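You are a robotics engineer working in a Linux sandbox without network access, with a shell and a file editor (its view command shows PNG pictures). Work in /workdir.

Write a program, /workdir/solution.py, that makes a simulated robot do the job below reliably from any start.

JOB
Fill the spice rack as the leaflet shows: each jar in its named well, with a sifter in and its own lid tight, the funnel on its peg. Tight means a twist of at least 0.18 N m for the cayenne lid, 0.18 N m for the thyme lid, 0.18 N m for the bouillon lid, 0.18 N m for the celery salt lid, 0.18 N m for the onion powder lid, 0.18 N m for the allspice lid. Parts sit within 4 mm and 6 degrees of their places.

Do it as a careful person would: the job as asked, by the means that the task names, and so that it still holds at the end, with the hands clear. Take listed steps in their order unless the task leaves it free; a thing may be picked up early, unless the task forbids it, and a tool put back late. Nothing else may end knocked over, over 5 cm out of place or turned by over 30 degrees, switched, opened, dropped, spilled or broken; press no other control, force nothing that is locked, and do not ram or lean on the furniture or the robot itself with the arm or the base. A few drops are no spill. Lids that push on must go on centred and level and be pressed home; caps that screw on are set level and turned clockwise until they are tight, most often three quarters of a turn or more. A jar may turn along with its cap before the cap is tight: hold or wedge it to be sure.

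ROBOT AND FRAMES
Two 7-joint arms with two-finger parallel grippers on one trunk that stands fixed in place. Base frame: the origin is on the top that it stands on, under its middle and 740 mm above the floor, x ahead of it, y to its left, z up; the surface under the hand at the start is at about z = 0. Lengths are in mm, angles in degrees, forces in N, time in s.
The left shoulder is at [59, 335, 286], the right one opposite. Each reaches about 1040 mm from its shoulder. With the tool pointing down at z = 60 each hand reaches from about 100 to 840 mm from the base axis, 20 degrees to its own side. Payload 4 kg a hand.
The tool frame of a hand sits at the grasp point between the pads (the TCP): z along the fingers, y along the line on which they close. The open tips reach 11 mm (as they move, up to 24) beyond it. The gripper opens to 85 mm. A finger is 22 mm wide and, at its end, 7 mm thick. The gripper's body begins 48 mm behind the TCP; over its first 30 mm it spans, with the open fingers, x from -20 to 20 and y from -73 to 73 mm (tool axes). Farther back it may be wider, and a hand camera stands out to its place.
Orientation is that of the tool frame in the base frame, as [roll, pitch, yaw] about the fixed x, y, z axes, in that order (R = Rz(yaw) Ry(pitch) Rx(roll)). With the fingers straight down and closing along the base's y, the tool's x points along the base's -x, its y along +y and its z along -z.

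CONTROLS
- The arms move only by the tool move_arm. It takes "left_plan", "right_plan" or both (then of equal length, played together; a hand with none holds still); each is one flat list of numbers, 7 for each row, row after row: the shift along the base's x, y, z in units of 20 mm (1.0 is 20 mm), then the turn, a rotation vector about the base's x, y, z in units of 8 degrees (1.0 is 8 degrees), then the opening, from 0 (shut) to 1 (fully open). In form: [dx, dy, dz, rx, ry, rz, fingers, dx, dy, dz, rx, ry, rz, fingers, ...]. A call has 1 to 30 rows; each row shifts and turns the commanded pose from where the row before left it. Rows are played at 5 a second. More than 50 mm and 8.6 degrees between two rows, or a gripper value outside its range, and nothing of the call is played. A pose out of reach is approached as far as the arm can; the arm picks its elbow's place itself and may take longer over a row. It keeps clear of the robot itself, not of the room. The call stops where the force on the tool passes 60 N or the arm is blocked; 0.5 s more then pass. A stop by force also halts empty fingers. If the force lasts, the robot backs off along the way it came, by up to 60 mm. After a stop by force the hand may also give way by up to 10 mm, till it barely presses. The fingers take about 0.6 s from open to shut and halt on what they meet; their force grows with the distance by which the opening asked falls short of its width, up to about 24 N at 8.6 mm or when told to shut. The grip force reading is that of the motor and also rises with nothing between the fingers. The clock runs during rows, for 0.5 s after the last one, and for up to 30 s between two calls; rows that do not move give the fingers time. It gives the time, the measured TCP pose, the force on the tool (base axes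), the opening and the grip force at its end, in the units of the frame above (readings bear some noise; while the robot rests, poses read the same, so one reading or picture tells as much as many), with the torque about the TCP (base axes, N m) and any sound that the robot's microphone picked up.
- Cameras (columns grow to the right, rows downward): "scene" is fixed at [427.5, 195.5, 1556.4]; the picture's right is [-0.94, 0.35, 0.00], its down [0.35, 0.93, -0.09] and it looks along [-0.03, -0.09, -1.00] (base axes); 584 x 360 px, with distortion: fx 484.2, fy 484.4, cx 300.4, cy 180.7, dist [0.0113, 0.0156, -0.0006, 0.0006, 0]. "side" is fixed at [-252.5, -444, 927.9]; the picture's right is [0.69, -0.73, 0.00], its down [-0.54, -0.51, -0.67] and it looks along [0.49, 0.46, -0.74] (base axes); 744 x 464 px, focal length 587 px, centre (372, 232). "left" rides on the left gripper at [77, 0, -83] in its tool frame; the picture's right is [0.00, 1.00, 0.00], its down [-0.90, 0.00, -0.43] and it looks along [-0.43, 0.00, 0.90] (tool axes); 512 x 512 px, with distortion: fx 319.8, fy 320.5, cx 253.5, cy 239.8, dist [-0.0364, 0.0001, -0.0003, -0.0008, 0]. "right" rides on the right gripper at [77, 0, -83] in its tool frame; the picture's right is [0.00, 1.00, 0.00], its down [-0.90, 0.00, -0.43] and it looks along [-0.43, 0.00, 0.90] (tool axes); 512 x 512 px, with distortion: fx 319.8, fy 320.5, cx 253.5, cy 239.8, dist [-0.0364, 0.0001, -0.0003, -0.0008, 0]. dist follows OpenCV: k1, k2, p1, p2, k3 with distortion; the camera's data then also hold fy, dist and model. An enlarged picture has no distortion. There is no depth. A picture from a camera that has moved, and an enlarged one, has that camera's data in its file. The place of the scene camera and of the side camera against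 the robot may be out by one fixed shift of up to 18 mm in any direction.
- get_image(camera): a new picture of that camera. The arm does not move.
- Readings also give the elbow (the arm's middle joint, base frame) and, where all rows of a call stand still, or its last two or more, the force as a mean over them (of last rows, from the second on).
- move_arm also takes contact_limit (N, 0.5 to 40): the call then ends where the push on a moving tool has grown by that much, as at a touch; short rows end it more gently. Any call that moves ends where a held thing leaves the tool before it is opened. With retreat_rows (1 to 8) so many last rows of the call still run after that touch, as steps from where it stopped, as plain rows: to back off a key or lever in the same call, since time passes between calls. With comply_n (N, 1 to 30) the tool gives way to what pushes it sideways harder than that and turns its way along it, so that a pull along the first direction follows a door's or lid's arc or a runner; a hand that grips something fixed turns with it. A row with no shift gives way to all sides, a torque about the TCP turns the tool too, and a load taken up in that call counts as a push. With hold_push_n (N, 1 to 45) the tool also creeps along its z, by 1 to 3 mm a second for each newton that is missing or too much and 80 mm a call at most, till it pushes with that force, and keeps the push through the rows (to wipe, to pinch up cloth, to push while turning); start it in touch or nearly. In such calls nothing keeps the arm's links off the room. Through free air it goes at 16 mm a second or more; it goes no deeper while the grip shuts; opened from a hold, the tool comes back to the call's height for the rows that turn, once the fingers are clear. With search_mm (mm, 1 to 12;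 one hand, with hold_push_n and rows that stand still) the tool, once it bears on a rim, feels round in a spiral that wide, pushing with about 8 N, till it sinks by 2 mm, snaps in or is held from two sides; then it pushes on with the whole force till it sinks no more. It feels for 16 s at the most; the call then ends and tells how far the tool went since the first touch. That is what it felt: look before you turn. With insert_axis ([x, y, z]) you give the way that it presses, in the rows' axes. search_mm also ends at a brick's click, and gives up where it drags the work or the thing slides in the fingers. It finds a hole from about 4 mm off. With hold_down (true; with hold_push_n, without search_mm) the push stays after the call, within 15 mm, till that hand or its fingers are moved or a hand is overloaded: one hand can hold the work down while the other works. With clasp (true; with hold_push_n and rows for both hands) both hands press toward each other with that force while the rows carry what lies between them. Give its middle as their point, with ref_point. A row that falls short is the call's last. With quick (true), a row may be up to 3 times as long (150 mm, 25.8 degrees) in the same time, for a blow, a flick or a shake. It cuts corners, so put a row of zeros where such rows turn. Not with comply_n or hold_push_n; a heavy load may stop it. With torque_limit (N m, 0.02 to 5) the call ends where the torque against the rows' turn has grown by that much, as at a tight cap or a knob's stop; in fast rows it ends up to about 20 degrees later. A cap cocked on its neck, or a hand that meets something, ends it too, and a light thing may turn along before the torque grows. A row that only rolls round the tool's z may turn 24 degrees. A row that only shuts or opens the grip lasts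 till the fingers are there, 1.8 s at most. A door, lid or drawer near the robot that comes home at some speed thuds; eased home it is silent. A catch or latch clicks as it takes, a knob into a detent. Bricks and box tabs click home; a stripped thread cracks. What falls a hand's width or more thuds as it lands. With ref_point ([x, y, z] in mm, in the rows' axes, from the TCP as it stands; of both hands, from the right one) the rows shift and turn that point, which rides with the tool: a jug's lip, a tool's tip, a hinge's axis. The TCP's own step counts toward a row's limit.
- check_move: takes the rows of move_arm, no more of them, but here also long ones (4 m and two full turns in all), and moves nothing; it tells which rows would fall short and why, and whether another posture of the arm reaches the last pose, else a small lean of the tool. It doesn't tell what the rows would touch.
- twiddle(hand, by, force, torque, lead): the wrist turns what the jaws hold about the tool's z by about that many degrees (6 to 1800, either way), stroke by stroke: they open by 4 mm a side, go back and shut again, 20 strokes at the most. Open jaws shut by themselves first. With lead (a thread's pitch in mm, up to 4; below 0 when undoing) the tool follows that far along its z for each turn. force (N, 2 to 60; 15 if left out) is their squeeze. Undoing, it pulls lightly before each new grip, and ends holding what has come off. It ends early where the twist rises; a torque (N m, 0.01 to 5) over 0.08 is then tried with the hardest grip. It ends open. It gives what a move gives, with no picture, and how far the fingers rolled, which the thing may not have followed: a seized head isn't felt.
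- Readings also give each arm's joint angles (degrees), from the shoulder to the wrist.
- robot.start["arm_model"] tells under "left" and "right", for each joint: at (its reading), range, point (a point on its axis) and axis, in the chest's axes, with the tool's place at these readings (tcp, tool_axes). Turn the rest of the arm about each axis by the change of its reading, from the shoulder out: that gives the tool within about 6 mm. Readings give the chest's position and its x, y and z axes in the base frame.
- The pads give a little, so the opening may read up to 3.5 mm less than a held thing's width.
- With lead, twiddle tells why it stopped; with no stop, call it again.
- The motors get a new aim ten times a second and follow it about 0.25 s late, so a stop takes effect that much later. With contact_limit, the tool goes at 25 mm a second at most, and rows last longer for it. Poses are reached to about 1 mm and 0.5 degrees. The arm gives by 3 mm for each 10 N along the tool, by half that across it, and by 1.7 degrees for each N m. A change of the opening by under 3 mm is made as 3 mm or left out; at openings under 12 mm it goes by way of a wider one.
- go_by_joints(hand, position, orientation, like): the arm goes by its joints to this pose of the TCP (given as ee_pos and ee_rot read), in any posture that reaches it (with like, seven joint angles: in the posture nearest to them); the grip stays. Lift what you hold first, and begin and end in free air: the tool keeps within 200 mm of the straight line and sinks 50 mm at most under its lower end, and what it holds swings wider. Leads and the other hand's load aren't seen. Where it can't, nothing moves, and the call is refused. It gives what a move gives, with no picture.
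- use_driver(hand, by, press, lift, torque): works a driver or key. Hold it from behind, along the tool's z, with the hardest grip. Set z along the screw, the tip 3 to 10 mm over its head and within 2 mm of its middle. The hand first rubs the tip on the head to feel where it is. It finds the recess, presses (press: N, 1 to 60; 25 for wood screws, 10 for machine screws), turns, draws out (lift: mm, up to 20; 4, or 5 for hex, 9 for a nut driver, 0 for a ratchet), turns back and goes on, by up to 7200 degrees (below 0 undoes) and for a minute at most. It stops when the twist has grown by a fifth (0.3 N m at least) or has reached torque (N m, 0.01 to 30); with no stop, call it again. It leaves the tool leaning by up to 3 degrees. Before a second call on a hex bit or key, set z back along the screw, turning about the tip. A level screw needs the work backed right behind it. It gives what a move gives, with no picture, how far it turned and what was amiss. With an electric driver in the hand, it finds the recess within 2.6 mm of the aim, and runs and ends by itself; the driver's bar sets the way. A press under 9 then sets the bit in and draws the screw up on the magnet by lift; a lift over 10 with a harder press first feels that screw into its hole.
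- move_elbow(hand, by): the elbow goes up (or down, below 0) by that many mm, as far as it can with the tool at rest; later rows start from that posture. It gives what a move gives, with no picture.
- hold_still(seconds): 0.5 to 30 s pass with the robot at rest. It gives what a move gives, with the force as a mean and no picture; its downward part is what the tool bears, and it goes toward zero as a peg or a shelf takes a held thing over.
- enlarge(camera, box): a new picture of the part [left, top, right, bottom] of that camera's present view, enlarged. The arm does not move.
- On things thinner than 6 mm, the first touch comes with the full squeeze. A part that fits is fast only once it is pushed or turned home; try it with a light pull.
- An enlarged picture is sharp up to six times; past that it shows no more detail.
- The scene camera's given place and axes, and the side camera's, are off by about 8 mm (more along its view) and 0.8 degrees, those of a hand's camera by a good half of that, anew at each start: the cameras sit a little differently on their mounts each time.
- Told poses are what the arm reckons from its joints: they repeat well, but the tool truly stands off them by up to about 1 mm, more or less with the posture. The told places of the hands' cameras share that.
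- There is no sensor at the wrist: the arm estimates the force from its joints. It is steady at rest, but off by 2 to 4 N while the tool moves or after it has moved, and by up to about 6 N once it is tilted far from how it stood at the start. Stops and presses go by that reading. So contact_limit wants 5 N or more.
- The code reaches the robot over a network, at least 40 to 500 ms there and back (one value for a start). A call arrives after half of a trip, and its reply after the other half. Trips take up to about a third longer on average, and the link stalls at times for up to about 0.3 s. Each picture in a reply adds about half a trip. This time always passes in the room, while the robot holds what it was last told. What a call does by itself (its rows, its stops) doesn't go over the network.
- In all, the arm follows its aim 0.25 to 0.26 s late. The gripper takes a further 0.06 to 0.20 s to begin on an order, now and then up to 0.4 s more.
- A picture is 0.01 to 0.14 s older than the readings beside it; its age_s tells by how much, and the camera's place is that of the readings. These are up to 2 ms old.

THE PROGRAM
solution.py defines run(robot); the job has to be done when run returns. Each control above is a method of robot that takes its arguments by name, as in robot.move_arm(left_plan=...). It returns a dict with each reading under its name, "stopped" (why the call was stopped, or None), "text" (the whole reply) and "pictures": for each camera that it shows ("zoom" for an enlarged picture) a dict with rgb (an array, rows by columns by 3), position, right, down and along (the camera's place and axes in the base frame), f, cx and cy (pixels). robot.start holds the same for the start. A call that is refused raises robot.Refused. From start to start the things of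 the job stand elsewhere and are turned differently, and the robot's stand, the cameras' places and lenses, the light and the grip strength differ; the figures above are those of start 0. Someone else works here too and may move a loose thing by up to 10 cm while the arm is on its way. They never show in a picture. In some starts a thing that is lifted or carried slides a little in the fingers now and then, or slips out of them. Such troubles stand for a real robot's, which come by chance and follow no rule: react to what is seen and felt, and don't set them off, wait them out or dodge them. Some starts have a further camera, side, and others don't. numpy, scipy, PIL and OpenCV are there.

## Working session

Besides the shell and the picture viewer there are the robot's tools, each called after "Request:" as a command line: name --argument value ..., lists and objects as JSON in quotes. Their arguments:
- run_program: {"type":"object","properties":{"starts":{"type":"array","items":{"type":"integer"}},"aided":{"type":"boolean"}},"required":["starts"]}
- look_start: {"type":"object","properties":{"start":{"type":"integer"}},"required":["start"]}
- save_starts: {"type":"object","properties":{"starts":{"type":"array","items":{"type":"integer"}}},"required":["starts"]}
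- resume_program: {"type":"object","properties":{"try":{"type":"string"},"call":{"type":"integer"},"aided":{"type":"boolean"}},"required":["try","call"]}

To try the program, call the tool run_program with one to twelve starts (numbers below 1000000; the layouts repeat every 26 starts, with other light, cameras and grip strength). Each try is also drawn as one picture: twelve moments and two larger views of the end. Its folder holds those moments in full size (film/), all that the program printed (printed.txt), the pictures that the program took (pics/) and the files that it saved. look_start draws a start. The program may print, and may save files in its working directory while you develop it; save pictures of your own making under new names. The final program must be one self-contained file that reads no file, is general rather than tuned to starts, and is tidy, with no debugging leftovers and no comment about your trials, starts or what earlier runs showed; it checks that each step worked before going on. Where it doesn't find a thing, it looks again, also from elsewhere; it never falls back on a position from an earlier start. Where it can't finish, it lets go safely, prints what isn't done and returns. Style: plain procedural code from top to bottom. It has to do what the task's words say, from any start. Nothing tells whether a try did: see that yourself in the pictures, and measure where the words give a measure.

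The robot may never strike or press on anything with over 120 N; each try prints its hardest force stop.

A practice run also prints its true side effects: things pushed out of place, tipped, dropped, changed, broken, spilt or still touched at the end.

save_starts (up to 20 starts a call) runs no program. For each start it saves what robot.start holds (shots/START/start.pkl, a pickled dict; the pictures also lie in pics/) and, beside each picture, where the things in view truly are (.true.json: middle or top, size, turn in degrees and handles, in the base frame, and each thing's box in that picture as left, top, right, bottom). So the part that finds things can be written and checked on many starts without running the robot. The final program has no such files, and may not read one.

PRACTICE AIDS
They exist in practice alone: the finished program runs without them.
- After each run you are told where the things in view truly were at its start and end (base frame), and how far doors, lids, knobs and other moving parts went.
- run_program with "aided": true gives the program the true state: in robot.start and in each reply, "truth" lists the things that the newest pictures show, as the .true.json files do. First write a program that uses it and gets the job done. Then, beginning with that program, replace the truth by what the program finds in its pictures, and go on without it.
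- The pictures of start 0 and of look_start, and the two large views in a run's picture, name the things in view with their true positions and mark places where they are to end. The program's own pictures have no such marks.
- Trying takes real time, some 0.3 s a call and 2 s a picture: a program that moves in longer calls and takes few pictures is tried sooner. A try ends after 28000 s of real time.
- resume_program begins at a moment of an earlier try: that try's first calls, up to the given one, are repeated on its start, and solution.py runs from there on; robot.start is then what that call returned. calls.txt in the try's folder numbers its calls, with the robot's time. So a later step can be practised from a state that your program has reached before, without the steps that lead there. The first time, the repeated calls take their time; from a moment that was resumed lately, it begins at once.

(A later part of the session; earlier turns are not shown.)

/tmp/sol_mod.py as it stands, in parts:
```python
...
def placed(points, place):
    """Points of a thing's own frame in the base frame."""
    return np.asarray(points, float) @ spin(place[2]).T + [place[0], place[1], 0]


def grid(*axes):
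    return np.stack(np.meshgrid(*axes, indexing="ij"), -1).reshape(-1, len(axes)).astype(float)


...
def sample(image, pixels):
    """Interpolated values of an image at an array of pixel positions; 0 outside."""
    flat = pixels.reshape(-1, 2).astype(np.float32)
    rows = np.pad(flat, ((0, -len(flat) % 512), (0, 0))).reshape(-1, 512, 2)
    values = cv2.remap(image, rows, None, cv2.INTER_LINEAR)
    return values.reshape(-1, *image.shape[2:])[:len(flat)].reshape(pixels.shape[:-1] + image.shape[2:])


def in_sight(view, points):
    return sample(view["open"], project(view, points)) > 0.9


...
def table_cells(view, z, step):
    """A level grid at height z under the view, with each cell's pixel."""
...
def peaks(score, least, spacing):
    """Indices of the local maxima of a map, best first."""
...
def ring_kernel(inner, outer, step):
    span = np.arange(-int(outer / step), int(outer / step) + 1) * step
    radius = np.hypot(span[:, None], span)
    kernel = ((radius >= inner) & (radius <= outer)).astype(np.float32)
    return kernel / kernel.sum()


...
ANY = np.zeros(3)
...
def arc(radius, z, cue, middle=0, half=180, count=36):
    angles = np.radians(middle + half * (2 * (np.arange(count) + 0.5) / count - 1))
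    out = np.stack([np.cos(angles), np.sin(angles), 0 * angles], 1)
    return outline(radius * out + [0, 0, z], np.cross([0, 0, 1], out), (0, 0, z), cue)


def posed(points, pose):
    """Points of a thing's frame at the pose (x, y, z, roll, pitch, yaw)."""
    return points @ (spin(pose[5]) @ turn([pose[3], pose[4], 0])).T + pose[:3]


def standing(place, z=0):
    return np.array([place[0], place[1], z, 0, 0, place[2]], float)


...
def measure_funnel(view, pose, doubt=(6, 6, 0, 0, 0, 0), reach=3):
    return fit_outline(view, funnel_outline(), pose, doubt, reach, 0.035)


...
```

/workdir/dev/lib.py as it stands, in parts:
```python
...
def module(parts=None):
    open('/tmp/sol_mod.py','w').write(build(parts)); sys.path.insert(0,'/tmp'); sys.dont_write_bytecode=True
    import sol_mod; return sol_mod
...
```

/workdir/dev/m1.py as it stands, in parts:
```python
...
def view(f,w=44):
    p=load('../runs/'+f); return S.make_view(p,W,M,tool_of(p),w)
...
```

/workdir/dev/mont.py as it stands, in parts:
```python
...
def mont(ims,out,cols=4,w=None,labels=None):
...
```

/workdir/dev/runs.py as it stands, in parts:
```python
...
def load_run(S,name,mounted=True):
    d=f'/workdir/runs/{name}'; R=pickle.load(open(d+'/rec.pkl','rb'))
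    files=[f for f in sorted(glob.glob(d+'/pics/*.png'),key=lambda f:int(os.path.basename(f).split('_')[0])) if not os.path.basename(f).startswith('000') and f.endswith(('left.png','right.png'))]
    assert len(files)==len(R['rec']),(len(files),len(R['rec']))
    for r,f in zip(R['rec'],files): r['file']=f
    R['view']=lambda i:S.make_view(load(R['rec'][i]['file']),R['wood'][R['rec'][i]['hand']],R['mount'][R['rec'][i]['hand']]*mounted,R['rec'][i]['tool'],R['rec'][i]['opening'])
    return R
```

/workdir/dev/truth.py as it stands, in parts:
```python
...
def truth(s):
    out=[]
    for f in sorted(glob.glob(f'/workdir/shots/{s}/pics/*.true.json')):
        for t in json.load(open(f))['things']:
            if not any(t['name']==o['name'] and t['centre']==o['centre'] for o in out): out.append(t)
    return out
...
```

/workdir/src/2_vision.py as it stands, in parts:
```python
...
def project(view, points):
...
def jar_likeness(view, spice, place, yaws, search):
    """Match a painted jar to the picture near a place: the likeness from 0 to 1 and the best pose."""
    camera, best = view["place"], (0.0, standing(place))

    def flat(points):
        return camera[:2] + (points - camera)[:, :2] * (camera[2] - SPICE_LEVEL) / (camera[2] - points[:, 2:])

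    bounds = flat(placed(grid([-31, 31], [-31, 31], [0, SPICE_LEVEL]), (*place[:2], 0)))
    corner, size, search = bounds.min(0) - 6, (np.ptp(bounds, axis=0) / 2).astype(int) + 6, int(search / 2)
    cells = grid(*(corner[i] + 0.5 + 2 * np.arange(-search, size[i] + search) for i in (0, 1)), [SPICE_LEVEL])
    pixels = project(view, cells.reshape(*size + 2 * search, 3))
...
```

```bash
cd /workdir; for f in dev/eval_runs.py dev/runs.py dev/lib.py dev/truth.py dev/mock.py dev/rec.py dev/mk.sh dev/build.py dev/exp7.py dev/exp_common.py dev/mont.py; do echo "### $f"; cat $f; done; ls runs; ls runs/018_start0 runs/018_start0/pics | head -70
```

```text
### dev/eval_runs.py
from runs import *
from truth import truth
import time
S=module([1,2]);np.set_printoptions(precision=2,suppress=True,linewidth=200)
rows=[];t0=time.time();n=0
for s in (0,6,20,25,1,4):
    R=load_run(S,f'018_start{s}');T=truth(s);rp=R['rack']
    for k in range(len(R['rec'])):
        v=R['view'](k);F=S.find_things(v);used=set();n+=1
        for t in T:
            if 'rack' in t['name']: continue
            kind=t['name'].split()[-1];sp=' '.join(t['name'].split()[:-1]) if kind in('jar','lid') else None
            P=S.placed(S.grid([-20,20],[-20,20],[0,t['size'][2]]),(*t['centre'][:2],t['yaw']))
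            m=[i for i,f in enumerate(F) if f[1]==kind and f[2]==sp and np.hypot(*(f[3][:2]-t['centre'][:2]))<15]
            used|=set(m)
            if S.in_sight(v,P).all():
                f=F[m[0]] if m else None
                rows.append(('T',kind,sp,f[0] if f else 0,s,k,t['centre'],S.wrap(f[3][2]-t['yaw'],90) if f else 0,np.hypot(*(f[3][:2]-t['centre'][:2])) if f else 0))
        for i,f in enumerate(F):
            q=(np.append(f[3][:2],0)-[*rp[:2],0])@S.spin(rp[2])
            if i in used or (abs(q[0])<150 and abs(q[1])<90): continue
            if f[1]=='lid' and f[2] not in('cayenne','thyme'): rows.append(('U',f[1],f[2],f[0],s,k,f[3].round(),0))
            else: rows.append(('F',f[1],f[2],f[0],s,k,f[3].round(),0))
print('time/pic',(time.time()-t0)/n)
for kind in ('jar','lid','sifter','funnel'):
    T=sorted([r for r in rows if r[0]=='T' and r[1]==kind],key=lambda r:r[3]);F=sorted([r for r in rows if r[0]=='F' and r[1]==kind],key=lambda r:-r[3])
    print(kind,len(T),'true pct',np.percentile([r[3] for r in T],[2,10,25,50]),'pos',np.percentile([r[8] for r in T],[50,90,98]),'yaw err',np.percentile([abs(r[7]) for r in T],[50,90,98]) if kind=='jar' else '')
    for r in T[:6]: print('   low',r[2],round(r[3],2),*r[4:7])
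    for r in F[:6]: print('   false',r[2],round(r[3],2),*r[4:7])
print('other lids',np.histogram([r[3] for r in rows if r[0]=='U'],np.arange(0,1.11,.1))[0])
### dev/runs.py
from lib import *
import os
def load_run(S,name,mounted=True):
    d=f'/workdir/runs/{name}'; R=pickle.load(open(d+'/rec.pkl','rb'))
    files=[f for f in sorted(glob.glob(d+'/pics/*.png'),key=lambda f:int(os.path.basename(f).split('_')[0])) if not os.path.basename(f).startswith('000') and f.endswith(('left.png','right.png'))]
    assert len(files)==len(R['rec']),(len(files),len(R['rec']))
    for r,f in zip(R['rec'],files): r['file']=f
    R['view']=lambda i:S.make_view(load(R['rec'][i]['file']),R['wood'][R['rec'][i]['hand']],R['mount'][R['rec'][i]['hand']]*mounted,R['rec'][i]['tool'],R['rec'][i]['opening'])
    return R
### dev/lib.py
import sys,glob,json,pickle,types
def build(parts=None):
    return ''.join(open(f).read() for f in sorted(glob.glob('/workdir/src/[0-9]_*.py')) if parts is None or int(f.split('/')[-1][0]) in parts)
def module(parts=None):
    open('/tmp/sol_mod.py','w').write(build(parts)); sys.path.insert(0,'/tmp'); sys.dont_write_bytecode=True
    import sol_mod; return sol_mod
import numpy as np, cv2
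CAM_R=np.array([[0,1,0],[-.9035,0,-.4286],[-.4286,0,.9035]]).T
def tool_of(pic):
    A=np.array([pic['right'],pic['down'],pic['along']]).T; R=A@CAM_R.T
    return np.array(pic['position'])-R@[77,0,-83],R
def load(path):
    d=json.load(open(path[:-4]+'.json')); d['rgb']=cv2.imread(path)[:,:,::-1].copy(); return d
def draw(S,view,items,scale=1):
    im=np.clip(view['rgb'],0,255).astype(np.uint8)[:,:,::-1].copy()
    im=cv2.resize(im,None,fx=scale,fy=scale,interpolation=cv2.INTER_CUBIC)
    for score,kind,spice,pose in items:
        pose=S.standing(pose) if len(pose)==3 else pose; c=S.camera_from(view,pose)
        sh={'jar':lambda:S.jar_outline(c),'lid':lambda:S.lid_outline(c,'red'),'sifter':lambda:S.sifter_outline(c),'funnel':S.funnel_outline,'rack':S.rack_outline}[kind]()
        uv=(S.project(view,S.posed(sh[:,0],pose))+.5)*scale-.5
        for p in uv: cv2.circle(im,tuple(int(round(x*8)) for x in p),int(4*scale**.5),(255,255,0),-1,cv2.LINE_AA,3)
        cv2.putText(im,f'{kind[0]}{(spice or "")[:3]}{score:.2f}',tuple(int(x) for x in uv.min(0)),0,.4,(255,0,0),1)
    return im
### dev/truth.py
import json,glob,pickle,numpy as np
def truth(s):
    out=[]
    for f in sorted(glob.glob(f'/workdir/shots/{s}/pics/*.true.json')):
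        for t in json.load(open(f))['things']:
            if not any(t['name']==o['name'] and t['centre']==o['centre'] for o in out): out.append(t)
    return out
def start(s): return pickle.load(open(f'/workdir/shots/{s}/start.pkl','rb'))
### dev/mock.py
"""kinematic stand-in for the robot, to shake out the planning code"""
import numpy as np, pickle, copy
from scipy.spatial.transform import Rotation as Rot
def wrap(a): return (a+180)%360-180
class Mock:
    class Refused(Exception): pass
    def __init__(s,n):
        s.start=pickle.load(open(f'/workdir/shots/{n}/start.pkl','rb')); s.r={k:v for k,v in s.start.items() if k!='pictures'}; s.calls=0; s.log=[]
    def _arm(s,h):
        p=np.array(s.r[h+'_ee_pos']);R=Rot.from_euler('xyz',s.r[h+'_ee_rot'],degrees=True).as_matrix()
        S=np.array([60,332 if h=='left' else -332,286.]);w=p-310*R[:,2]-S;d=np.linalg.norm(w)
        a=np.arctan2(w[2],np.hypot(*w[:2]))+np.arccos(np.clip((421**2+d*d-314**2)/(2*421*d),-1,1));th=np.arctan2(w[1],w[0])
        s.r[h+'_elbow']=(S+421*np.array([np.cos(a)*np.cos(th),np.cos(a)*np.sin(th),np.sin(a)])).tolist()
        rel=np.degrees(np.arctan2(R[1,1],R[0,1]))+90-np.degrees(th);sg=-1 if h=='left' else 1
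        j=list(s.r[h+'_joint angles']);j[6]+=wrap(sg*rel-j[6]);j[2]=0;s.r[h+'_joint angles']=j
        if abs(j[6])>178 or not 240<d<735: print('MOCK limit',h,round(j[6]),round(d),p.round())
    def move_arm(s,left_plan=None,right_plan=None,**k):
        s.calls+=1
        for h,pl in(('left',left_plan),('right',right_plan)):
            if pl is None: continue
            rows=np.array(pl).reshape(-1,7);assert 1<=len(rows)<=30
            for r in rows:
                assert np.linalg.norm(r[:3])<=2.5 and np.linalg.norm(r[3:6])*8<=(8.6 if np.hypot(*r[3:5])>1e-3 else 24) and 0<=r[6]<=1,r
                s.r[h+'_ee_pos']=(np.array(s.r[h+'_ee_pos'])+20*r[:3]).tolist()
                s.r[h+'_ee_rot']=(Rot.from_rotvec(8*r[3:6],degrees=True)*Rot.from_euler('xyz',s.r[h+'_ee_rot'],degrees=True)).as_euler('xyz',degrees=True).tolist()
                s.r[h+'_grip_width']=85*r[6];s._arm(h)
        s.r['t']=round(s.r['t']+len(rows)*.2+.7,1);return dict(s.r,pictures={})
    def __getattr__(s,n):
        def f(**k):
            s.calls+=1;return dict(s.r,pictures={k.get('camera'):s.start['pictures'].get(k.get('camera'))})
        return f
if __name__=='__main__':
    import runpy,sys,time;t=time.time();m=Mock(int(sys.argv[1]));runpy.run_path('/workdir/solution.py')['run'](m);print(m.calls,'calls',time.time()-t)
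### dev/rec.py
import pickle, time
np.set_printoptions(precision=2, suppress=True, linewidth=200)
REC=[]
_snapshot=snapshot
def snapshot(hand):
    v=_snapshot(hand)
    REC.append(dict(hand=hand,tool=tool(hand),opening=float(reading(hand,'grip_width')),t=world['readings']['t'],joints=reading(hand,'joint angles'),tag=world.get('tag'),
                    things=[dict(t) for t in world['things']],rack=world.get('rack')))
    return v
def dump():
    pickle.dump(dict(rec=REC,**{k:world.get(k) for k in ('wood','mount','rack','leaflet','things')}),open('rec.pkl','wb'))
_play=play
def play(hand,poses,opening=None,**o):
    s=_play(hand,poses,opening,**o)
    if s and 'changed by as much' not in s: print('   STOP',hand,world['readings']['t'],stance_of(hand),s[:150])
    return s
_travel=travel
def travel(hand,goal,opening=None):
    ok=_travel(hand,goal,opening)
    if not ok: print('   NO TRAVEL',hand,world['readings']['t'],np.array(goal),'at',stance_of(hand))
    return ok
### dev/mk.sh
#!/bin/bash
# usage: dev/mk.sh dev/expN.py parts
cd /workdir; python3 - "$1" <<'PY'
import sys
s=open(sys.argv[1]).read().replace('exec_rec',open('/workdir/dev/rec.py').read()).replace('exec_common',open('/workdir/dev/exp_common.py').read()); open('/tmp/exp.py','w').write(s)
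PY
python3 dev/build.py /tmp/exp.py ${2:-123}
### dev/build.py
import sys; sys.path.insert(0,'/workdir/dev')
from lib import build
if len(sys.argv)>1:
    parts=[int(c) for c in sys.argv[2]] if len(sys.argv)>2 else None
    s=build(parts)+'\n\n'+open(sys.argv[1]).read()
else: s=build()
compile(s,'solution.py','exec'); open('/workdir/solution.py','w').write(s); print(len(s.splitlines()),'lines')
### dev/exp7.py
exec_rec
def run(robot):
    world.update(robot=robot, readings=dict(robot.start), things=[], opening={h: 85 for h in HANDS}, wood={}, mount={h: np.zeros(6) for h in HANDS}, calibrated=False)
    def go(h,s):
        s=np.array(s,float); t=world['readings']['t']; j=reading(h,'joint angles')
        o=Rotation.from_matrix(heading(*s[3:])).as_euler("xyz", degrees=True)
        try: r=call("go_by_joints", hand=h, position=s[:3].tolist(), orientation=o.tolist(), like=np.round(elbow_up(h,s),1).tolist())
        except robot.Refused as e: print('refused',s,str(e)[:200]); return
        print(h,s,'dt',round(r['t']-t,1),'maxdj',abs(reading(h,'joint angles')-j).max().round(),reading(h,'joint angles'),np.round(elbow_up(h,s)),wrap(stance_of(h)-s),r['stopped'],[l for l in r['text'].splitlines() if not l.startswith(('left','right','chest','t:'))])
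    print(reading('left','joint angles'),reading('right','joint angles'))
    go('left',[260,220,460,180,-10]);go('right',[260,-220,460,180,-10])
    go('right',around_shoulder('right',180,-10,380))
    go('left',[360,60,240,-130,0])
    go('left',[360,60,240,50,0])
    go('left',[200,600,240,50,0])
    go('left',[400,0,240,0,0])
    go('left',[600,300,170,0,0])
    go('left',[300,400,170,0,0])
    go('left',[220,400,170,0,-30])
    go('left',[220,400,170,0,-30])
### dev/exp_common.py
np.set_printoptions(precision=2, suppress=True, linewidth=200)
def init(robot):
    world.update(robot=robot, readings=dict(robot.start), things=[], opening={h: robot.start[h+"_grip_width"] for h in HANDS})
    for h in HANDS: world["opening"][h]=min(world["opening"][h],85)
def show(tag, h, extra=''):
    print(tag, 't', world['readings']['t'], stance_of(h), 'F', reading(h,'ft_force'), 'M', reading(h,'moment'), 'w', reading(h,'grip_width'), reading(h,'grip_force'), extra)
def T(kind,spice,x,y,yaw=0):
    t=dict(kind=kind,spice=spice,pose=standing((x,y,yaw)),hand=None); world['things'].append(t); return t
def snap(h,zoom=None):
    r=call('get_image',camera=h)
    if zoom: call('enlarge',camera=h,box=zoom)
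    return r['pictures'][h]
def take(h,t):
    p,R=tool(h); t['hand']=h; t['grip']=((t['pose'][:3]-p)@R, R.T@spin(t['pose'][5]))
### dev/mont.py
import sys,cv2,numpy as np
def mont(ims,out,cols=4,w=None,labels=None):
    ims=[cv2.imread(i) if isinstance(i,str) else i for i in ims]
    w=w or ims[0].shape[1]; h=int(round(w*ims[0].shape[0]/ims[0].shape[1]))
    ims=[cv2.resize(i,(w,h),interpolation=cv2.INTER_AREA if i.shape[1]>w else cv2.INTER_CUBIC) for i in ims]
    if labels:
        for i,l in zip(ims,labels):
            cv2.putText(i,str(l),(3,14),0,0.45,(0,0,0),3);cv2.putText(i,str(l),(3,14),0,0.45,(0,255,255),1)
    while len(ims)%cols: ims.append(ims[0]*0)
    cv2.imwrite(out,np.vstack([np.hstack(ims[r:r+cols]) for r in range(0,len(ims),cols)]))
if __name__=='__main__':
    mont(sys.argv[4:],sys.argv[1],int(sys.argv[2]),int(sys.argv[3]),[a.split('/')[-1][:-4] for a in sys.argv[4:]])
003_start25
004_start25
007_start20
008_start25
009_start25
010_start25
011_start25
012_start25
013_start25
014_start25
015_start25
016_start25
017_start25
018_start0
018_start1
018_start20
018_start25
018_start4
018_start6
019_start20
runs/018_start0:
calls.txt
film
film.png
pics
printed.txt
rec.pkl
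solution.py

runs/018_start0/pics:
000_left.json
000_left.png
000_right.json
000_right.png
000_scene.json
000_scene.png
000_side.json
000_side.png
003_left.json
003_left.png
004_right.json
004_right.png
009_left.json
009_left.png
012_left.json
012_left.png
014_left.json
014_left.png
017_left.json
017_left.png
019_left.json
019_left.png
022_left.json
022_left.png
024_left.json
024_left.png
026_left.json
026_left.png
029_left.json
029_left.png
031_left.json
031_left.png
037_right.json
037_right.png
039_right.json
039_right.png
042_right.json
042_right.png
044_right.json
044_right.png
047_right.json
047_right.png
049_right.json
049_right.png
052_right.json
052_right.png
054_right.json
054_right.png
057_right.json
057_right.png
059_right.json
059_right.png
```

View /workdir/start0/pics/000_scene.png

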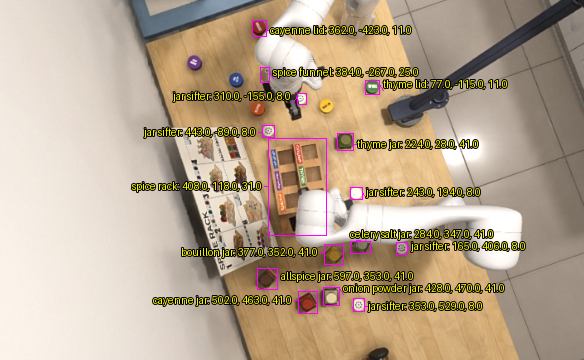

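```bash
cd /workdir; sed -i 's/camera, best = view\["place"\], (0.0, standing(place))/camera, best = view["place"], (0.0, standing((*place[:2], 0)))/' src/2_vision.py; cd dev; time python3 eval_runs.py
```

```text
time/pic 2.200680842322688
jar 162 true pct [0.74 0.85 0.87 0.9 ] pos [1.61 2.84 3.88] yaw err [2.   7.   8.78]
   low allspice 0 0 18 [597.0, 353.0, 41.0]
   low thyme 0.59 1 8 [611.0, 372.0, 41.0]
   low onion powder 0.69 1 8 [447.0, 352.0, 41.0]
   low allspice 0.73 0 8 [597.0, 353.0, 41.0]
   low celery salt 0.77 6 7 [376.0, -116.0, 41.0]
   low celery salt 0.82 0 8 [284.0, 347.0, 41.0]
   false celery salt 0.88 25 4 [ 162. -299.   45.]
   false celery salt 0.86 25 14 [ 161. -300.   45.]
   false bouillon 0.85 20 6 [143. -83.  27.]
   false onion powder 0.82 20 12 [ 43. 109.  81.]
   false onion powder 0.82 4 0 [204. 209.  45.]
   false bouillon 0.82 25 8 [ 530. -334.   54.]
lid 66 true pct [0.45 0.9  1.   1.  ] pos [1.2  2.52 3.41] yaw err 
   low cayenne 0 20 12 [-11.0, -133.0, 11.0]
   low cayenne 0.28 0 21 [362.0, -423.0, 11.0]
   low thyme 0.85 1 8 [419.0, -94.0, 11.0]
   low thyme 0.87 1 7 [419.0, -94.0, 11.0]
   low thyme 0.89 1 4 [419.0, -94.0, 11.0]
   low cayenne 0.89 4 6 [119.0, -212.0, 11.0]
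   false cayenne 0.85 1 17 [164. 343.   0.]
   false cayenne 0.83 0 10 [544. 435.   0.]
   false cayenne 0.74 6 13 [ 190. -375.    0.]
   false cayenne 0.72 0 0 [532. 485.   0.]
   false cayenne 0.72 25 8 [456. 198.   0.]
   false cayenne 0.67 20 0 [549. 455.   0.]
sifter 243 true pct [0.95 1.   1.   1.  ] pos [1.17 2.06 2.68] yaw err 
   low None 0 1 0 [498.0, 199.0, 8.0]
   low None 0 1 1 [498.0, 199.0, 8.0]
   low None 0.8 1 15 [498.0, 199.0, 8.0]
   low None 0.9 1 2 [498.0, 199.0, 8.0]
   low None 0.92 1 11 [105.0, 458.0, 8.0]
   low None 0.95 25 8 [385.0, 152.0, 8.0]
   false None 0.92 6 7 [ 372. -119.    0.]
   false None 0.82 4 0 [211. 207.   0.]
   false None 0.82 4 2 [204. 241.   0.]
   false None 0.82 4 4 [176. 242.   0.]
   false None 0.82 4 11 [511. 854.   0.]
   false None 0.82 4 14 [178. 236.   0.]
funnel 33 true pct [0.   0.   0.81 0.94] pos [0.62 1.65 2.01] yaw err 
   low None 0 0 1 [384.0, -267.0, 25.0]
   low None 0 0 19 [384.0, -267.0, 25.0]
   low None 0 20 6 [-122.0, -28.0, 25.0]
   low None 0 20 12 [-122.0, -28.0, 25.0]
   low None 0 20 14 [-122.0, -28.0, 25.0]
   low None 0 1 17 [237.0, 57.0, 25.0]
   false None 0.69 0 21 [ 587. -807.    0.]
   false None 0.67 20 9 [746. 542.   0.]
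   false None 0.65 25 20 [740. 760.   0.]
   false None 0.63 20 14 [283. 324.   0.]
   false None 0.62 6 15 [666. 390.   0.]
   false None 0.62 20 0 [602.  24.   0.]
other lids [176  69  41  35  27  10   9   4  22  20  80]
real	4m34.620s
user	4m0.813s
sys	0m3.561s
```

```bash
cd /workdir; for r in 011 012 013 017; do echo $r; ls runs/${r}_start25/pics | grep png | grep -v ^000 | tr '\n' ' '; echo; done; cat > dev/t1.py <<'E'
from runs import *
from mont import mont
S=module([1,2])
ims=[]
for s,k,p in ((0,1,(384,-267)),(0,19,(384,-267)),(20,6,(-122,-28)),(20,12,(-122,-28)),(20,14,(-122,-28)),(1,17,(237,57)),(0,18,(597,353)),(1,0,(498,199))):
    R=load_run(S,f'018_start{s}');v=R['view'](k)
    u=S.project(v,[*p,25]).astype(int)
    im=np.pad(np.clip(v['rgb'],0,255).astype(np.uint8)[:,:,::-1],((60,60),(60,60),(0,0)))
    ims.append(cv2.resize(im[u[1]+10:u[1]+110,u[0]+10:u[0]+110],None,fx=3,fy=3,interpolation=cv2.INTER_CUBIC))
mont(ims,'/workdir/v/a.png',4)
E
cd dev; python3 t1.py
```

```text
011
013_right.png 017_right.png 019_right.png 020_zoom.png 023_right.png 024_zoom.png 026_right.png 027_zoom.png 028_zoom.png 
012
030_right.png 031_zoom.png 034_right.png 035_zoom.png 037_right.png 038_zoom.png 043_right.png 044_zoom.png 047_right.png 048_zoom.png 051_right.png 052_zoom.png 053_zoom.png 055_right.png 056_zoom.png 057_zoom.png 
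013
065_right.png 066_zoom.png 075_right.png 076_zoom.png 079_right.png 080_zoom.png 084_right.png 085_zoom.png 089_right.png 090_zoom.png 092_right.png 093_zoom.png 
017
097_right.png 098_zoom.png 102_right.png 103_zoom.png 107_right.png 108_zoom.png 109_right.png 110_zoom.png 112_right.png 113_zoom.png 117_right.png 118_zoom.png 121_right.png 122_zoom.png 125_right.png 126_zoom.png 129_right.png 130_zoom.png 
```

View /workdir/v/a.png

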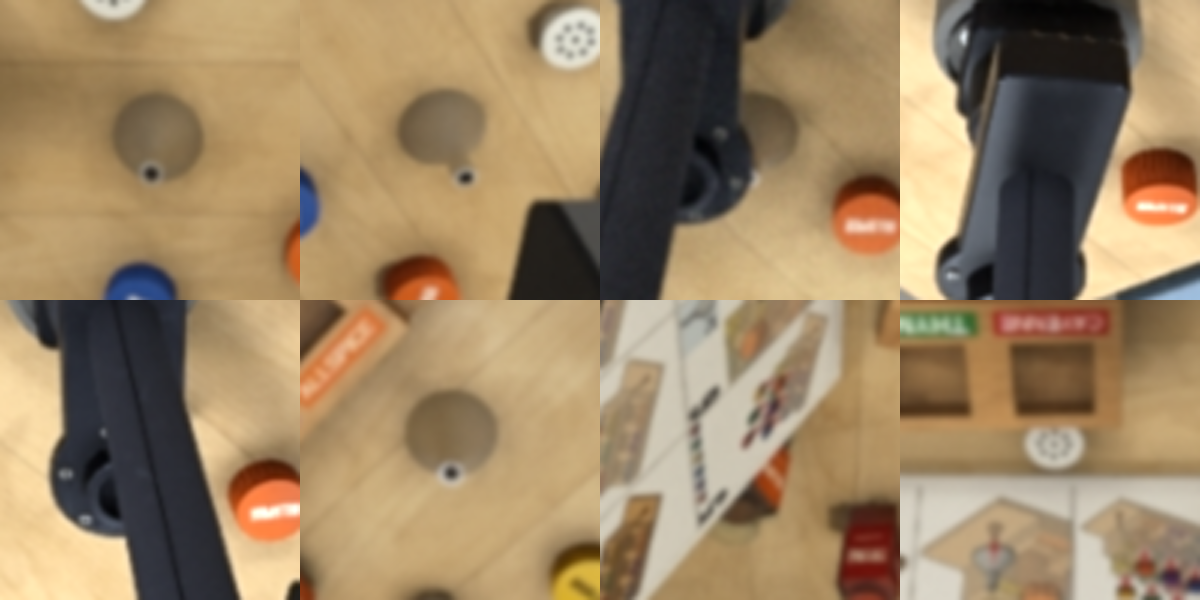

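```bash
cd /workdir; python3 dev/mont.py v/a.png 4 400 runs/011_start25/pics/0{13,17,19,23,26}_right.png runs/012_start25/pics/0{30,34,37,43,47,51,55}_right.png
```

```text
(no output)
```

View /workdir/v/a.png

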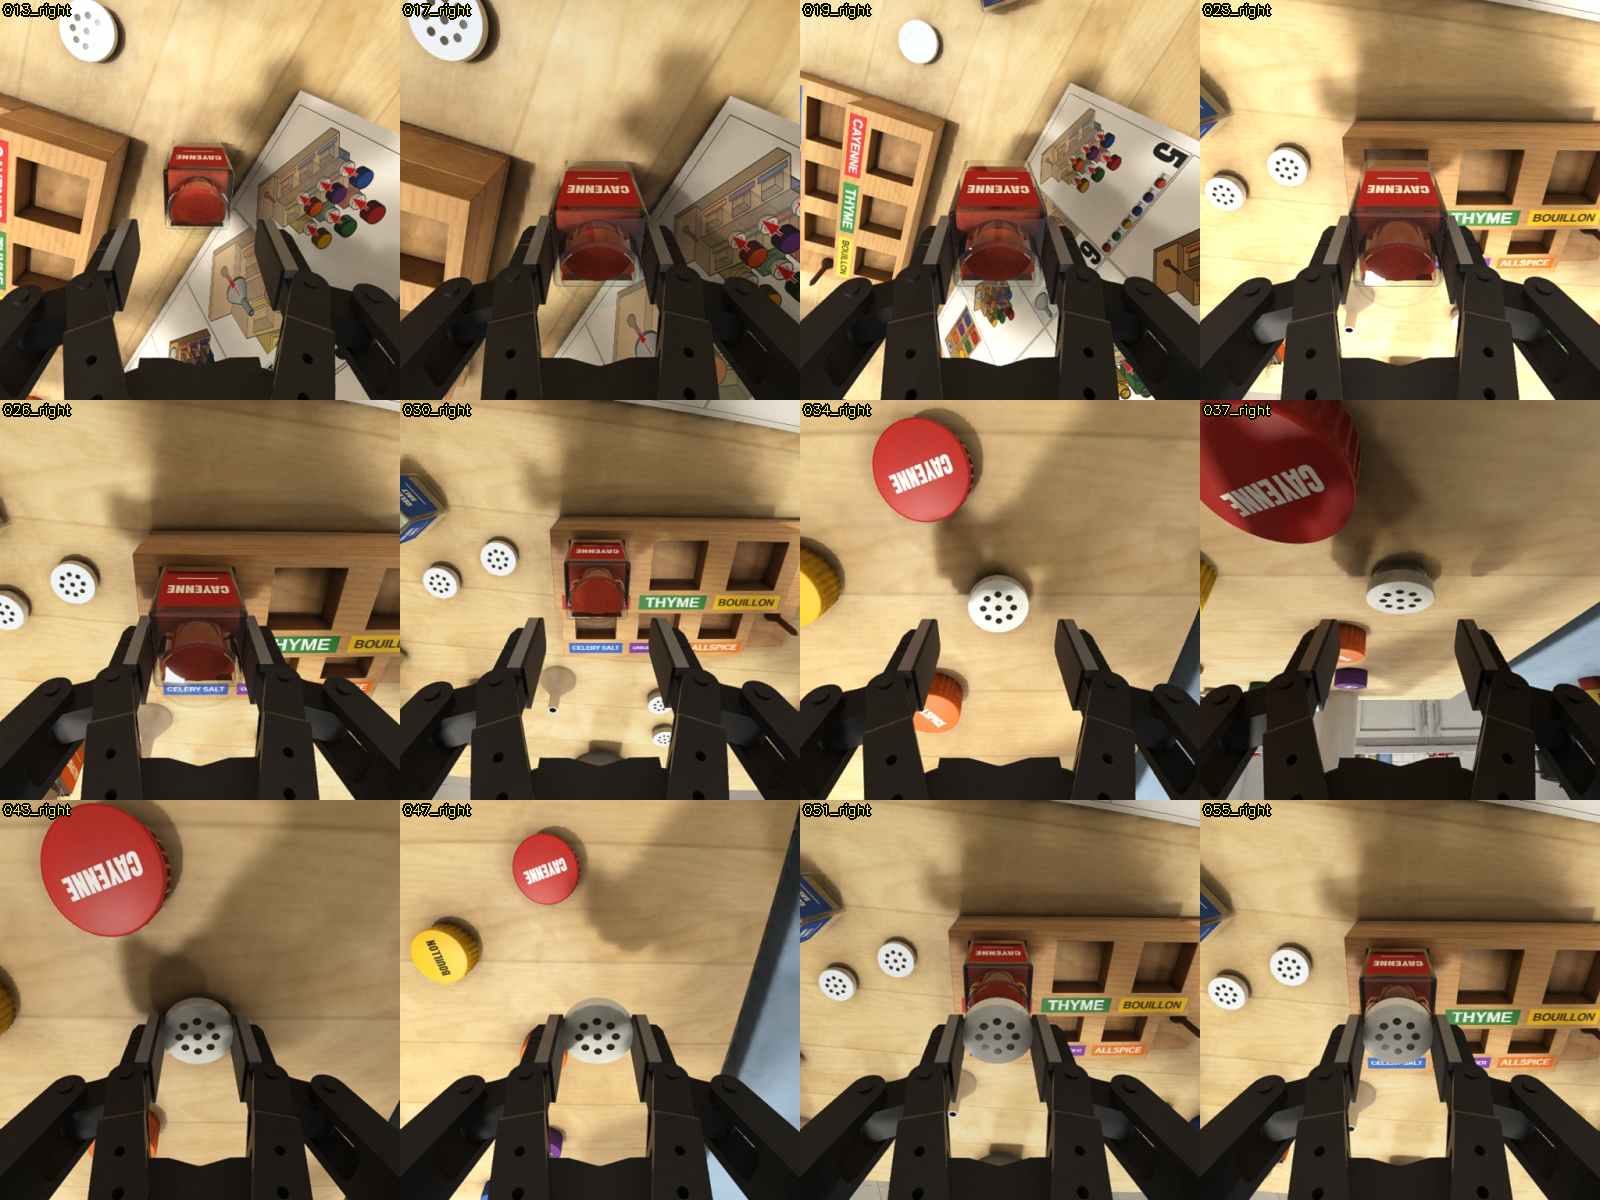

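```bash
cd /workdir; python3 dev/mont.py v/a.png 4 400 runs/013_start25/pics/0{65,75,79,84,89,92}_right.png runs/017_start25/pics/{097,102,107,112,121,129}_right.png
```

```text
(no output)
```

View /workdir/v/a.png

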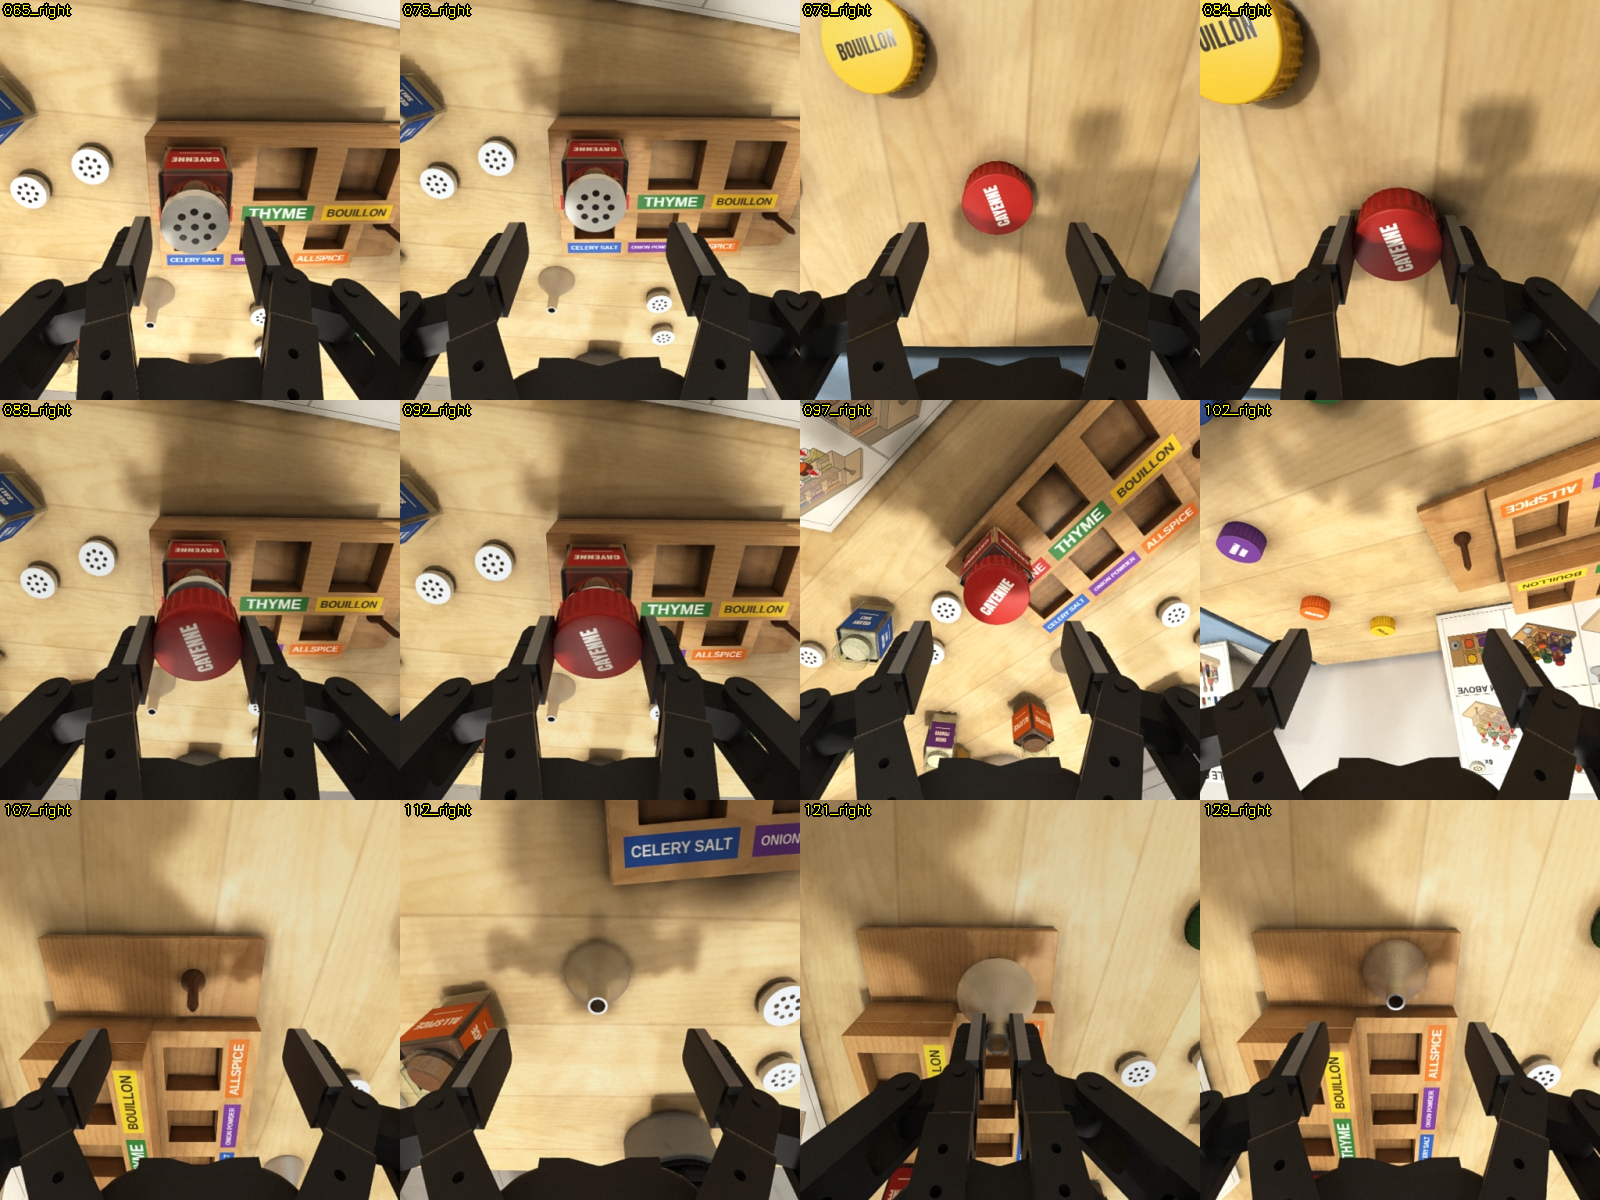

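```bash
cd /workdir; cat > dev/t1.py <<'E'
from runs import *
from truth import truth
S=module([1,2]);np.set_printoptions(precision=2,suppress=True,linewidth=200)
from sol_mod import *
def seeds(view, cells, pixels, step):
    patch = np.log(sample(view["rgb"][..., 2].copy(), pixels) + 12)
    dot = cv2.morphologyEx(patch, cv2.MORPH_CLOSE, (ring_kernel(0, 6.5, step) > 0).astype(np.uint8)) - patch
    dot = cv2.filter2D(dot * (sample(view["open"], pixels) > 0.9), -1, ring_kernel(0, 2.5, step))
    alone = cv2.filter2D(dot, -1, ring_kernel(7, 20, step))
    score = (dot - 4 * alone)
    return [(cells[cell][:2],score[cell]) for cell in peaks(score.astype(np.float32), 0.1, int(10 / step))[:20]]
for s in (0,6,20,25,1,4):
    R=load_run(S,f'018_start{s}');T=[t for t in truth(s) if 'funnel' in t['name']][0]['centre']
    out=[];fal=[]
    for k in range(len(R['rec'])):
        v=R['view'](k)
        sd=seeds(v,*table_cells(v,50,2.),2.)
        hit=None
        for i,(p,sc) in enumerate(sd):
            pose,f=measure_funnel(v,standing((*p,0)))
            # inner smoothness and contrast
            pin=sample(v['rgb'],project(v,posed(arc(22,4,ANY)[:,0],pose)));pout=sample(v['rgb'],project(v,posed(arc(31,0,ANY)[:,0],pose)))
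            bore=sample(v['rgb'],project(v,posed(np.array([[0,0,50.]]),pose)))[0].mean()/np.median(pin.mean(1))
            d=np.median(np.log(pin+12)-np.log(pout+12),0);sm=np.std(np.log(pin+12),0).mean()
            if np.hypot(*(pose[:2]-T[:2]))<10: hit=(i,round(float(sc),2),round(f,2),d,round(float(sm),2),round(float(bore),2))
            elif f>.6: fal.append((round(f,2),k,pose[:2].round(),d,round(float(sm),2),round(float(bore),2)))
        if in_sight(v,placed(grid([-20,20],[-20,20],[0,50]),(*T[:2],0))).all(): print(s,k,hit)
    for f in sorted(fal,key=lambda f:-f[0])[:3]: print('    false',f)
E
cd dev; python3 t1.py
```

```text
0 1 (11, 0.55, np.float64(1.0), array([-0.3 , -0.28, -0.2 ], dtype=float32), 0.12, 0.43)
0 18 (11, 0.65, np.float64(1.0), array([-0.34, -0.36, -0.35], dtype=float32), 0.12, 0.38)
    false (np.float64(0.69), 21, array([ 587., -807.]), array([-0.13, -0.11, -0.03], dtype=float32), 0.27, 0.96)
    false (np.float64(0.67), 20, array([ 581., -632.]), array([-0.07, -0.1 , -0.09], dtype=float32), 0.19, 0.78)
    false (np.float64(0.62), 18, array([395., 151.]), array([0.05, 0.11, 0.11], dtype=float32), 0.39, 0.82)
6 1 (0, 1.03, np.float64(1.0), array([-0.3 , -0.29, -0.25], dtype=float32), 0.11, 0.26)
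6 3 (1, 1.06, np.float64(0.79), array([-0.29, -0.26, -0.2 ], dtype=float32), 0.09, 0.18)
6 9 (0, 1.0, np.float64(0.94), array([-0.33, -0.32, -0.3 ], dtype=float32), 0.17, 0.31)
6 10 (4, 0.64, np.float64(0.94), array([-0.22, -0.2 , -0.09], dtype=float32), 0.07, 0.36)
6 11 (0, 0.64, np.float64(0.94), array([-0.26, -0.23, -0.15], dtype=float32), 0.07, 0.39)
    false (np.float64(0.63), 5, array([ 647., -225.]), array([-0.01, -0.01, -0.02], dtype=float32), 0.45, 1.17)
    false (np.float64(0.62), 15, array([666., 390.]), array([-0.11, -0.04, -0.07], dtype=float32), 0.14, 0.45)
    false (np.float64(0.6), 8, array([ 364., -231.]), array([-0.2 , -0.27, -0.38], dtype=float32), 0.34, 0.4)
20 6 None
20 12 None
20 14 None
20 16 (0, 0.9, np.float64(0.88), array([-0.3 , -0.29, -0.27], dtype=float32), 0.17, 0.33)
    false (np.float64(0.68), 8, array([239., -29.]), array([0.07, 0.09, 0.14], dtype=float32), 0.18, 0.62)
    false (np.float64(0.67), 9, array([746., 542.]), array([-0.13, -0.13, -0.11], dtype=float32), 0.28, 0.37)
    false (np.float64(0.67), 9, array([257., 263.]), array([0.06, 0.06, 0.13], dtype=float32), 0.35, 0.71)
25 0 (2, 0.83, np.float64(1.0), array([-0.32, -0.34, -0.33], dtype=float32), 0.07, 0.4)
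25 1 (0, 1.2, np.float64(0.98), array([-0.29, -0.3 , -0.25], dtype=float32), 0.05, 0.27)
25 6 (0, 1.47, np.float64(0.81), array([-0.21, -0.22, -0.19], dtype=float32), 0.03, 0.01)
25 7 (1, 0.77, np.float64(0.98), array([-0.29, -0.3 , -0.25], dtype=float32), 0.1, 0.39)
25 14 (0, 1.09, np.float64(0.94), array([-0.27, -0.27, -0.23], dtype=float32), 0.07, 0.22)
25 16 (1, 1.0, np.float64(0.96), array([-0.29, -0.28, -0.23], dtype=float32), 0.13, 0.39)
25 17 (1, 0.73, np.float64(0.98), array([-0.32, -0.34, -0.36], dtype=float32), 0.13, 0.43)
    false (np.float64(0.71), 1, array([ 842., -137.]), array([-0.04, -0.01, -0.  ], dtype=float32), 0.05, 0.77)
    false (np.float64(0.7), 9, array([445., -92.]), array([-0.04, -0.08, -0.14], dtype=float32), 0.18, 1.11)
    false (np.float64(0.65), 7, array([223., 353.]), array([0.08, 0.07, 0.08], dtype=float32), 0.56, 1.01)
1 0 (3, 0.62, np.float64(0.98), array([-0.3 , -0.29, -0.26], dtype=float32), 0.1, 0.39)
1 1 (2, 0.75, np.float64(0.98), array([-0.31, -0.3 , -0.27], dtype=float32), 0.1, 0.36)
1 4 (0, 0.77, np.float64(0.96), array([-0.28, -0.28, -0.27], dtype=float32), 0.1, 0.34)
1 5 (0, 1.38, np.float64(0.83), array([-0.24, -0.23, -0.2 ], dtype=float32), 0.09, 0.22)
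1 7 (3, 0.54, np.float64(1.0), array([-0.3 , -0.31, -0.32], dtype=float32), 0.13, 0.56)
1 12 (1, 1.21, np.float64(0.98), array([-0.3 , -0.3 , -0.32], dtype=float32), 0.2, 0.33)
1 13 (0, 1.18, np.float64(0.94), array([-0.26, -0.25, -0.24], dtype=float32), 0.09, 0.19)
1 14 (0, 1.14, np.float64(0.98), array([-0.26, -0.24, -0.24], dtype=float32), 0.09, 0.23)
1 17 (11, 0.47, np.float64(1.0), array([-0.32, -0.32, -0.31], dtype=float32), 0.15, 0.62)
    false (np.float64(0.61), 3, array([458., 359.]), array([0.04, 0.04, 0.05], dtype=float32), 0.38, 1.42)
    false (np.float64(0.6), 0, array([617.,  64.]), array([-0.21, -0.2 ,  0.01], dtype=float32), 0.4, 0.75)
    false (np.float64(0.6), 4, array([336., 177.]), array([0.06, 0.09, 0.05], dtype=float32), 0.46, 0.26)
4 6 (0, 0.81, np.float64(0.92), array([-0.3 , -0.27, -0.24], dtype=float32), 0.13, 0.31)
4 7 (6, 0.53, np.float64(0.83), array([-0.21, -0.21, -0.17], dtype=float32), 0.17, 0.56)
4 8 (18, 0.53, np.float64(0.98), array([-0.3 , -0.29, -0.26], dtype=float32), 0.13, 0.52)
4 16 (0, 0.95, np.float64(0.98), array([-0.36, -0.35, -0.32], dtype=float32), 0.15, 0.36)
4 17 (4, 0.67, np.float64(0.96), array([-0.33, -0.3 , -0.23], dtype=float32), 0.14, 0.42)
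    false (np.float64(0.74), 9, array([286., -38.]), array([-0.07,  0.01,  0.02], dtype=float32), 0.55, 0.84)
    false (np.float64(0.73), 1, array([766., -83.]), array([-0.05, -0.01, -0.01], dtype=float32), 0.07, 0.79)
    false (np.float64(0.67), 14, array([-3., 24.]), array([-0.19, -0.19, -0.15], dtype=float32), 0.51, 0.3)
```

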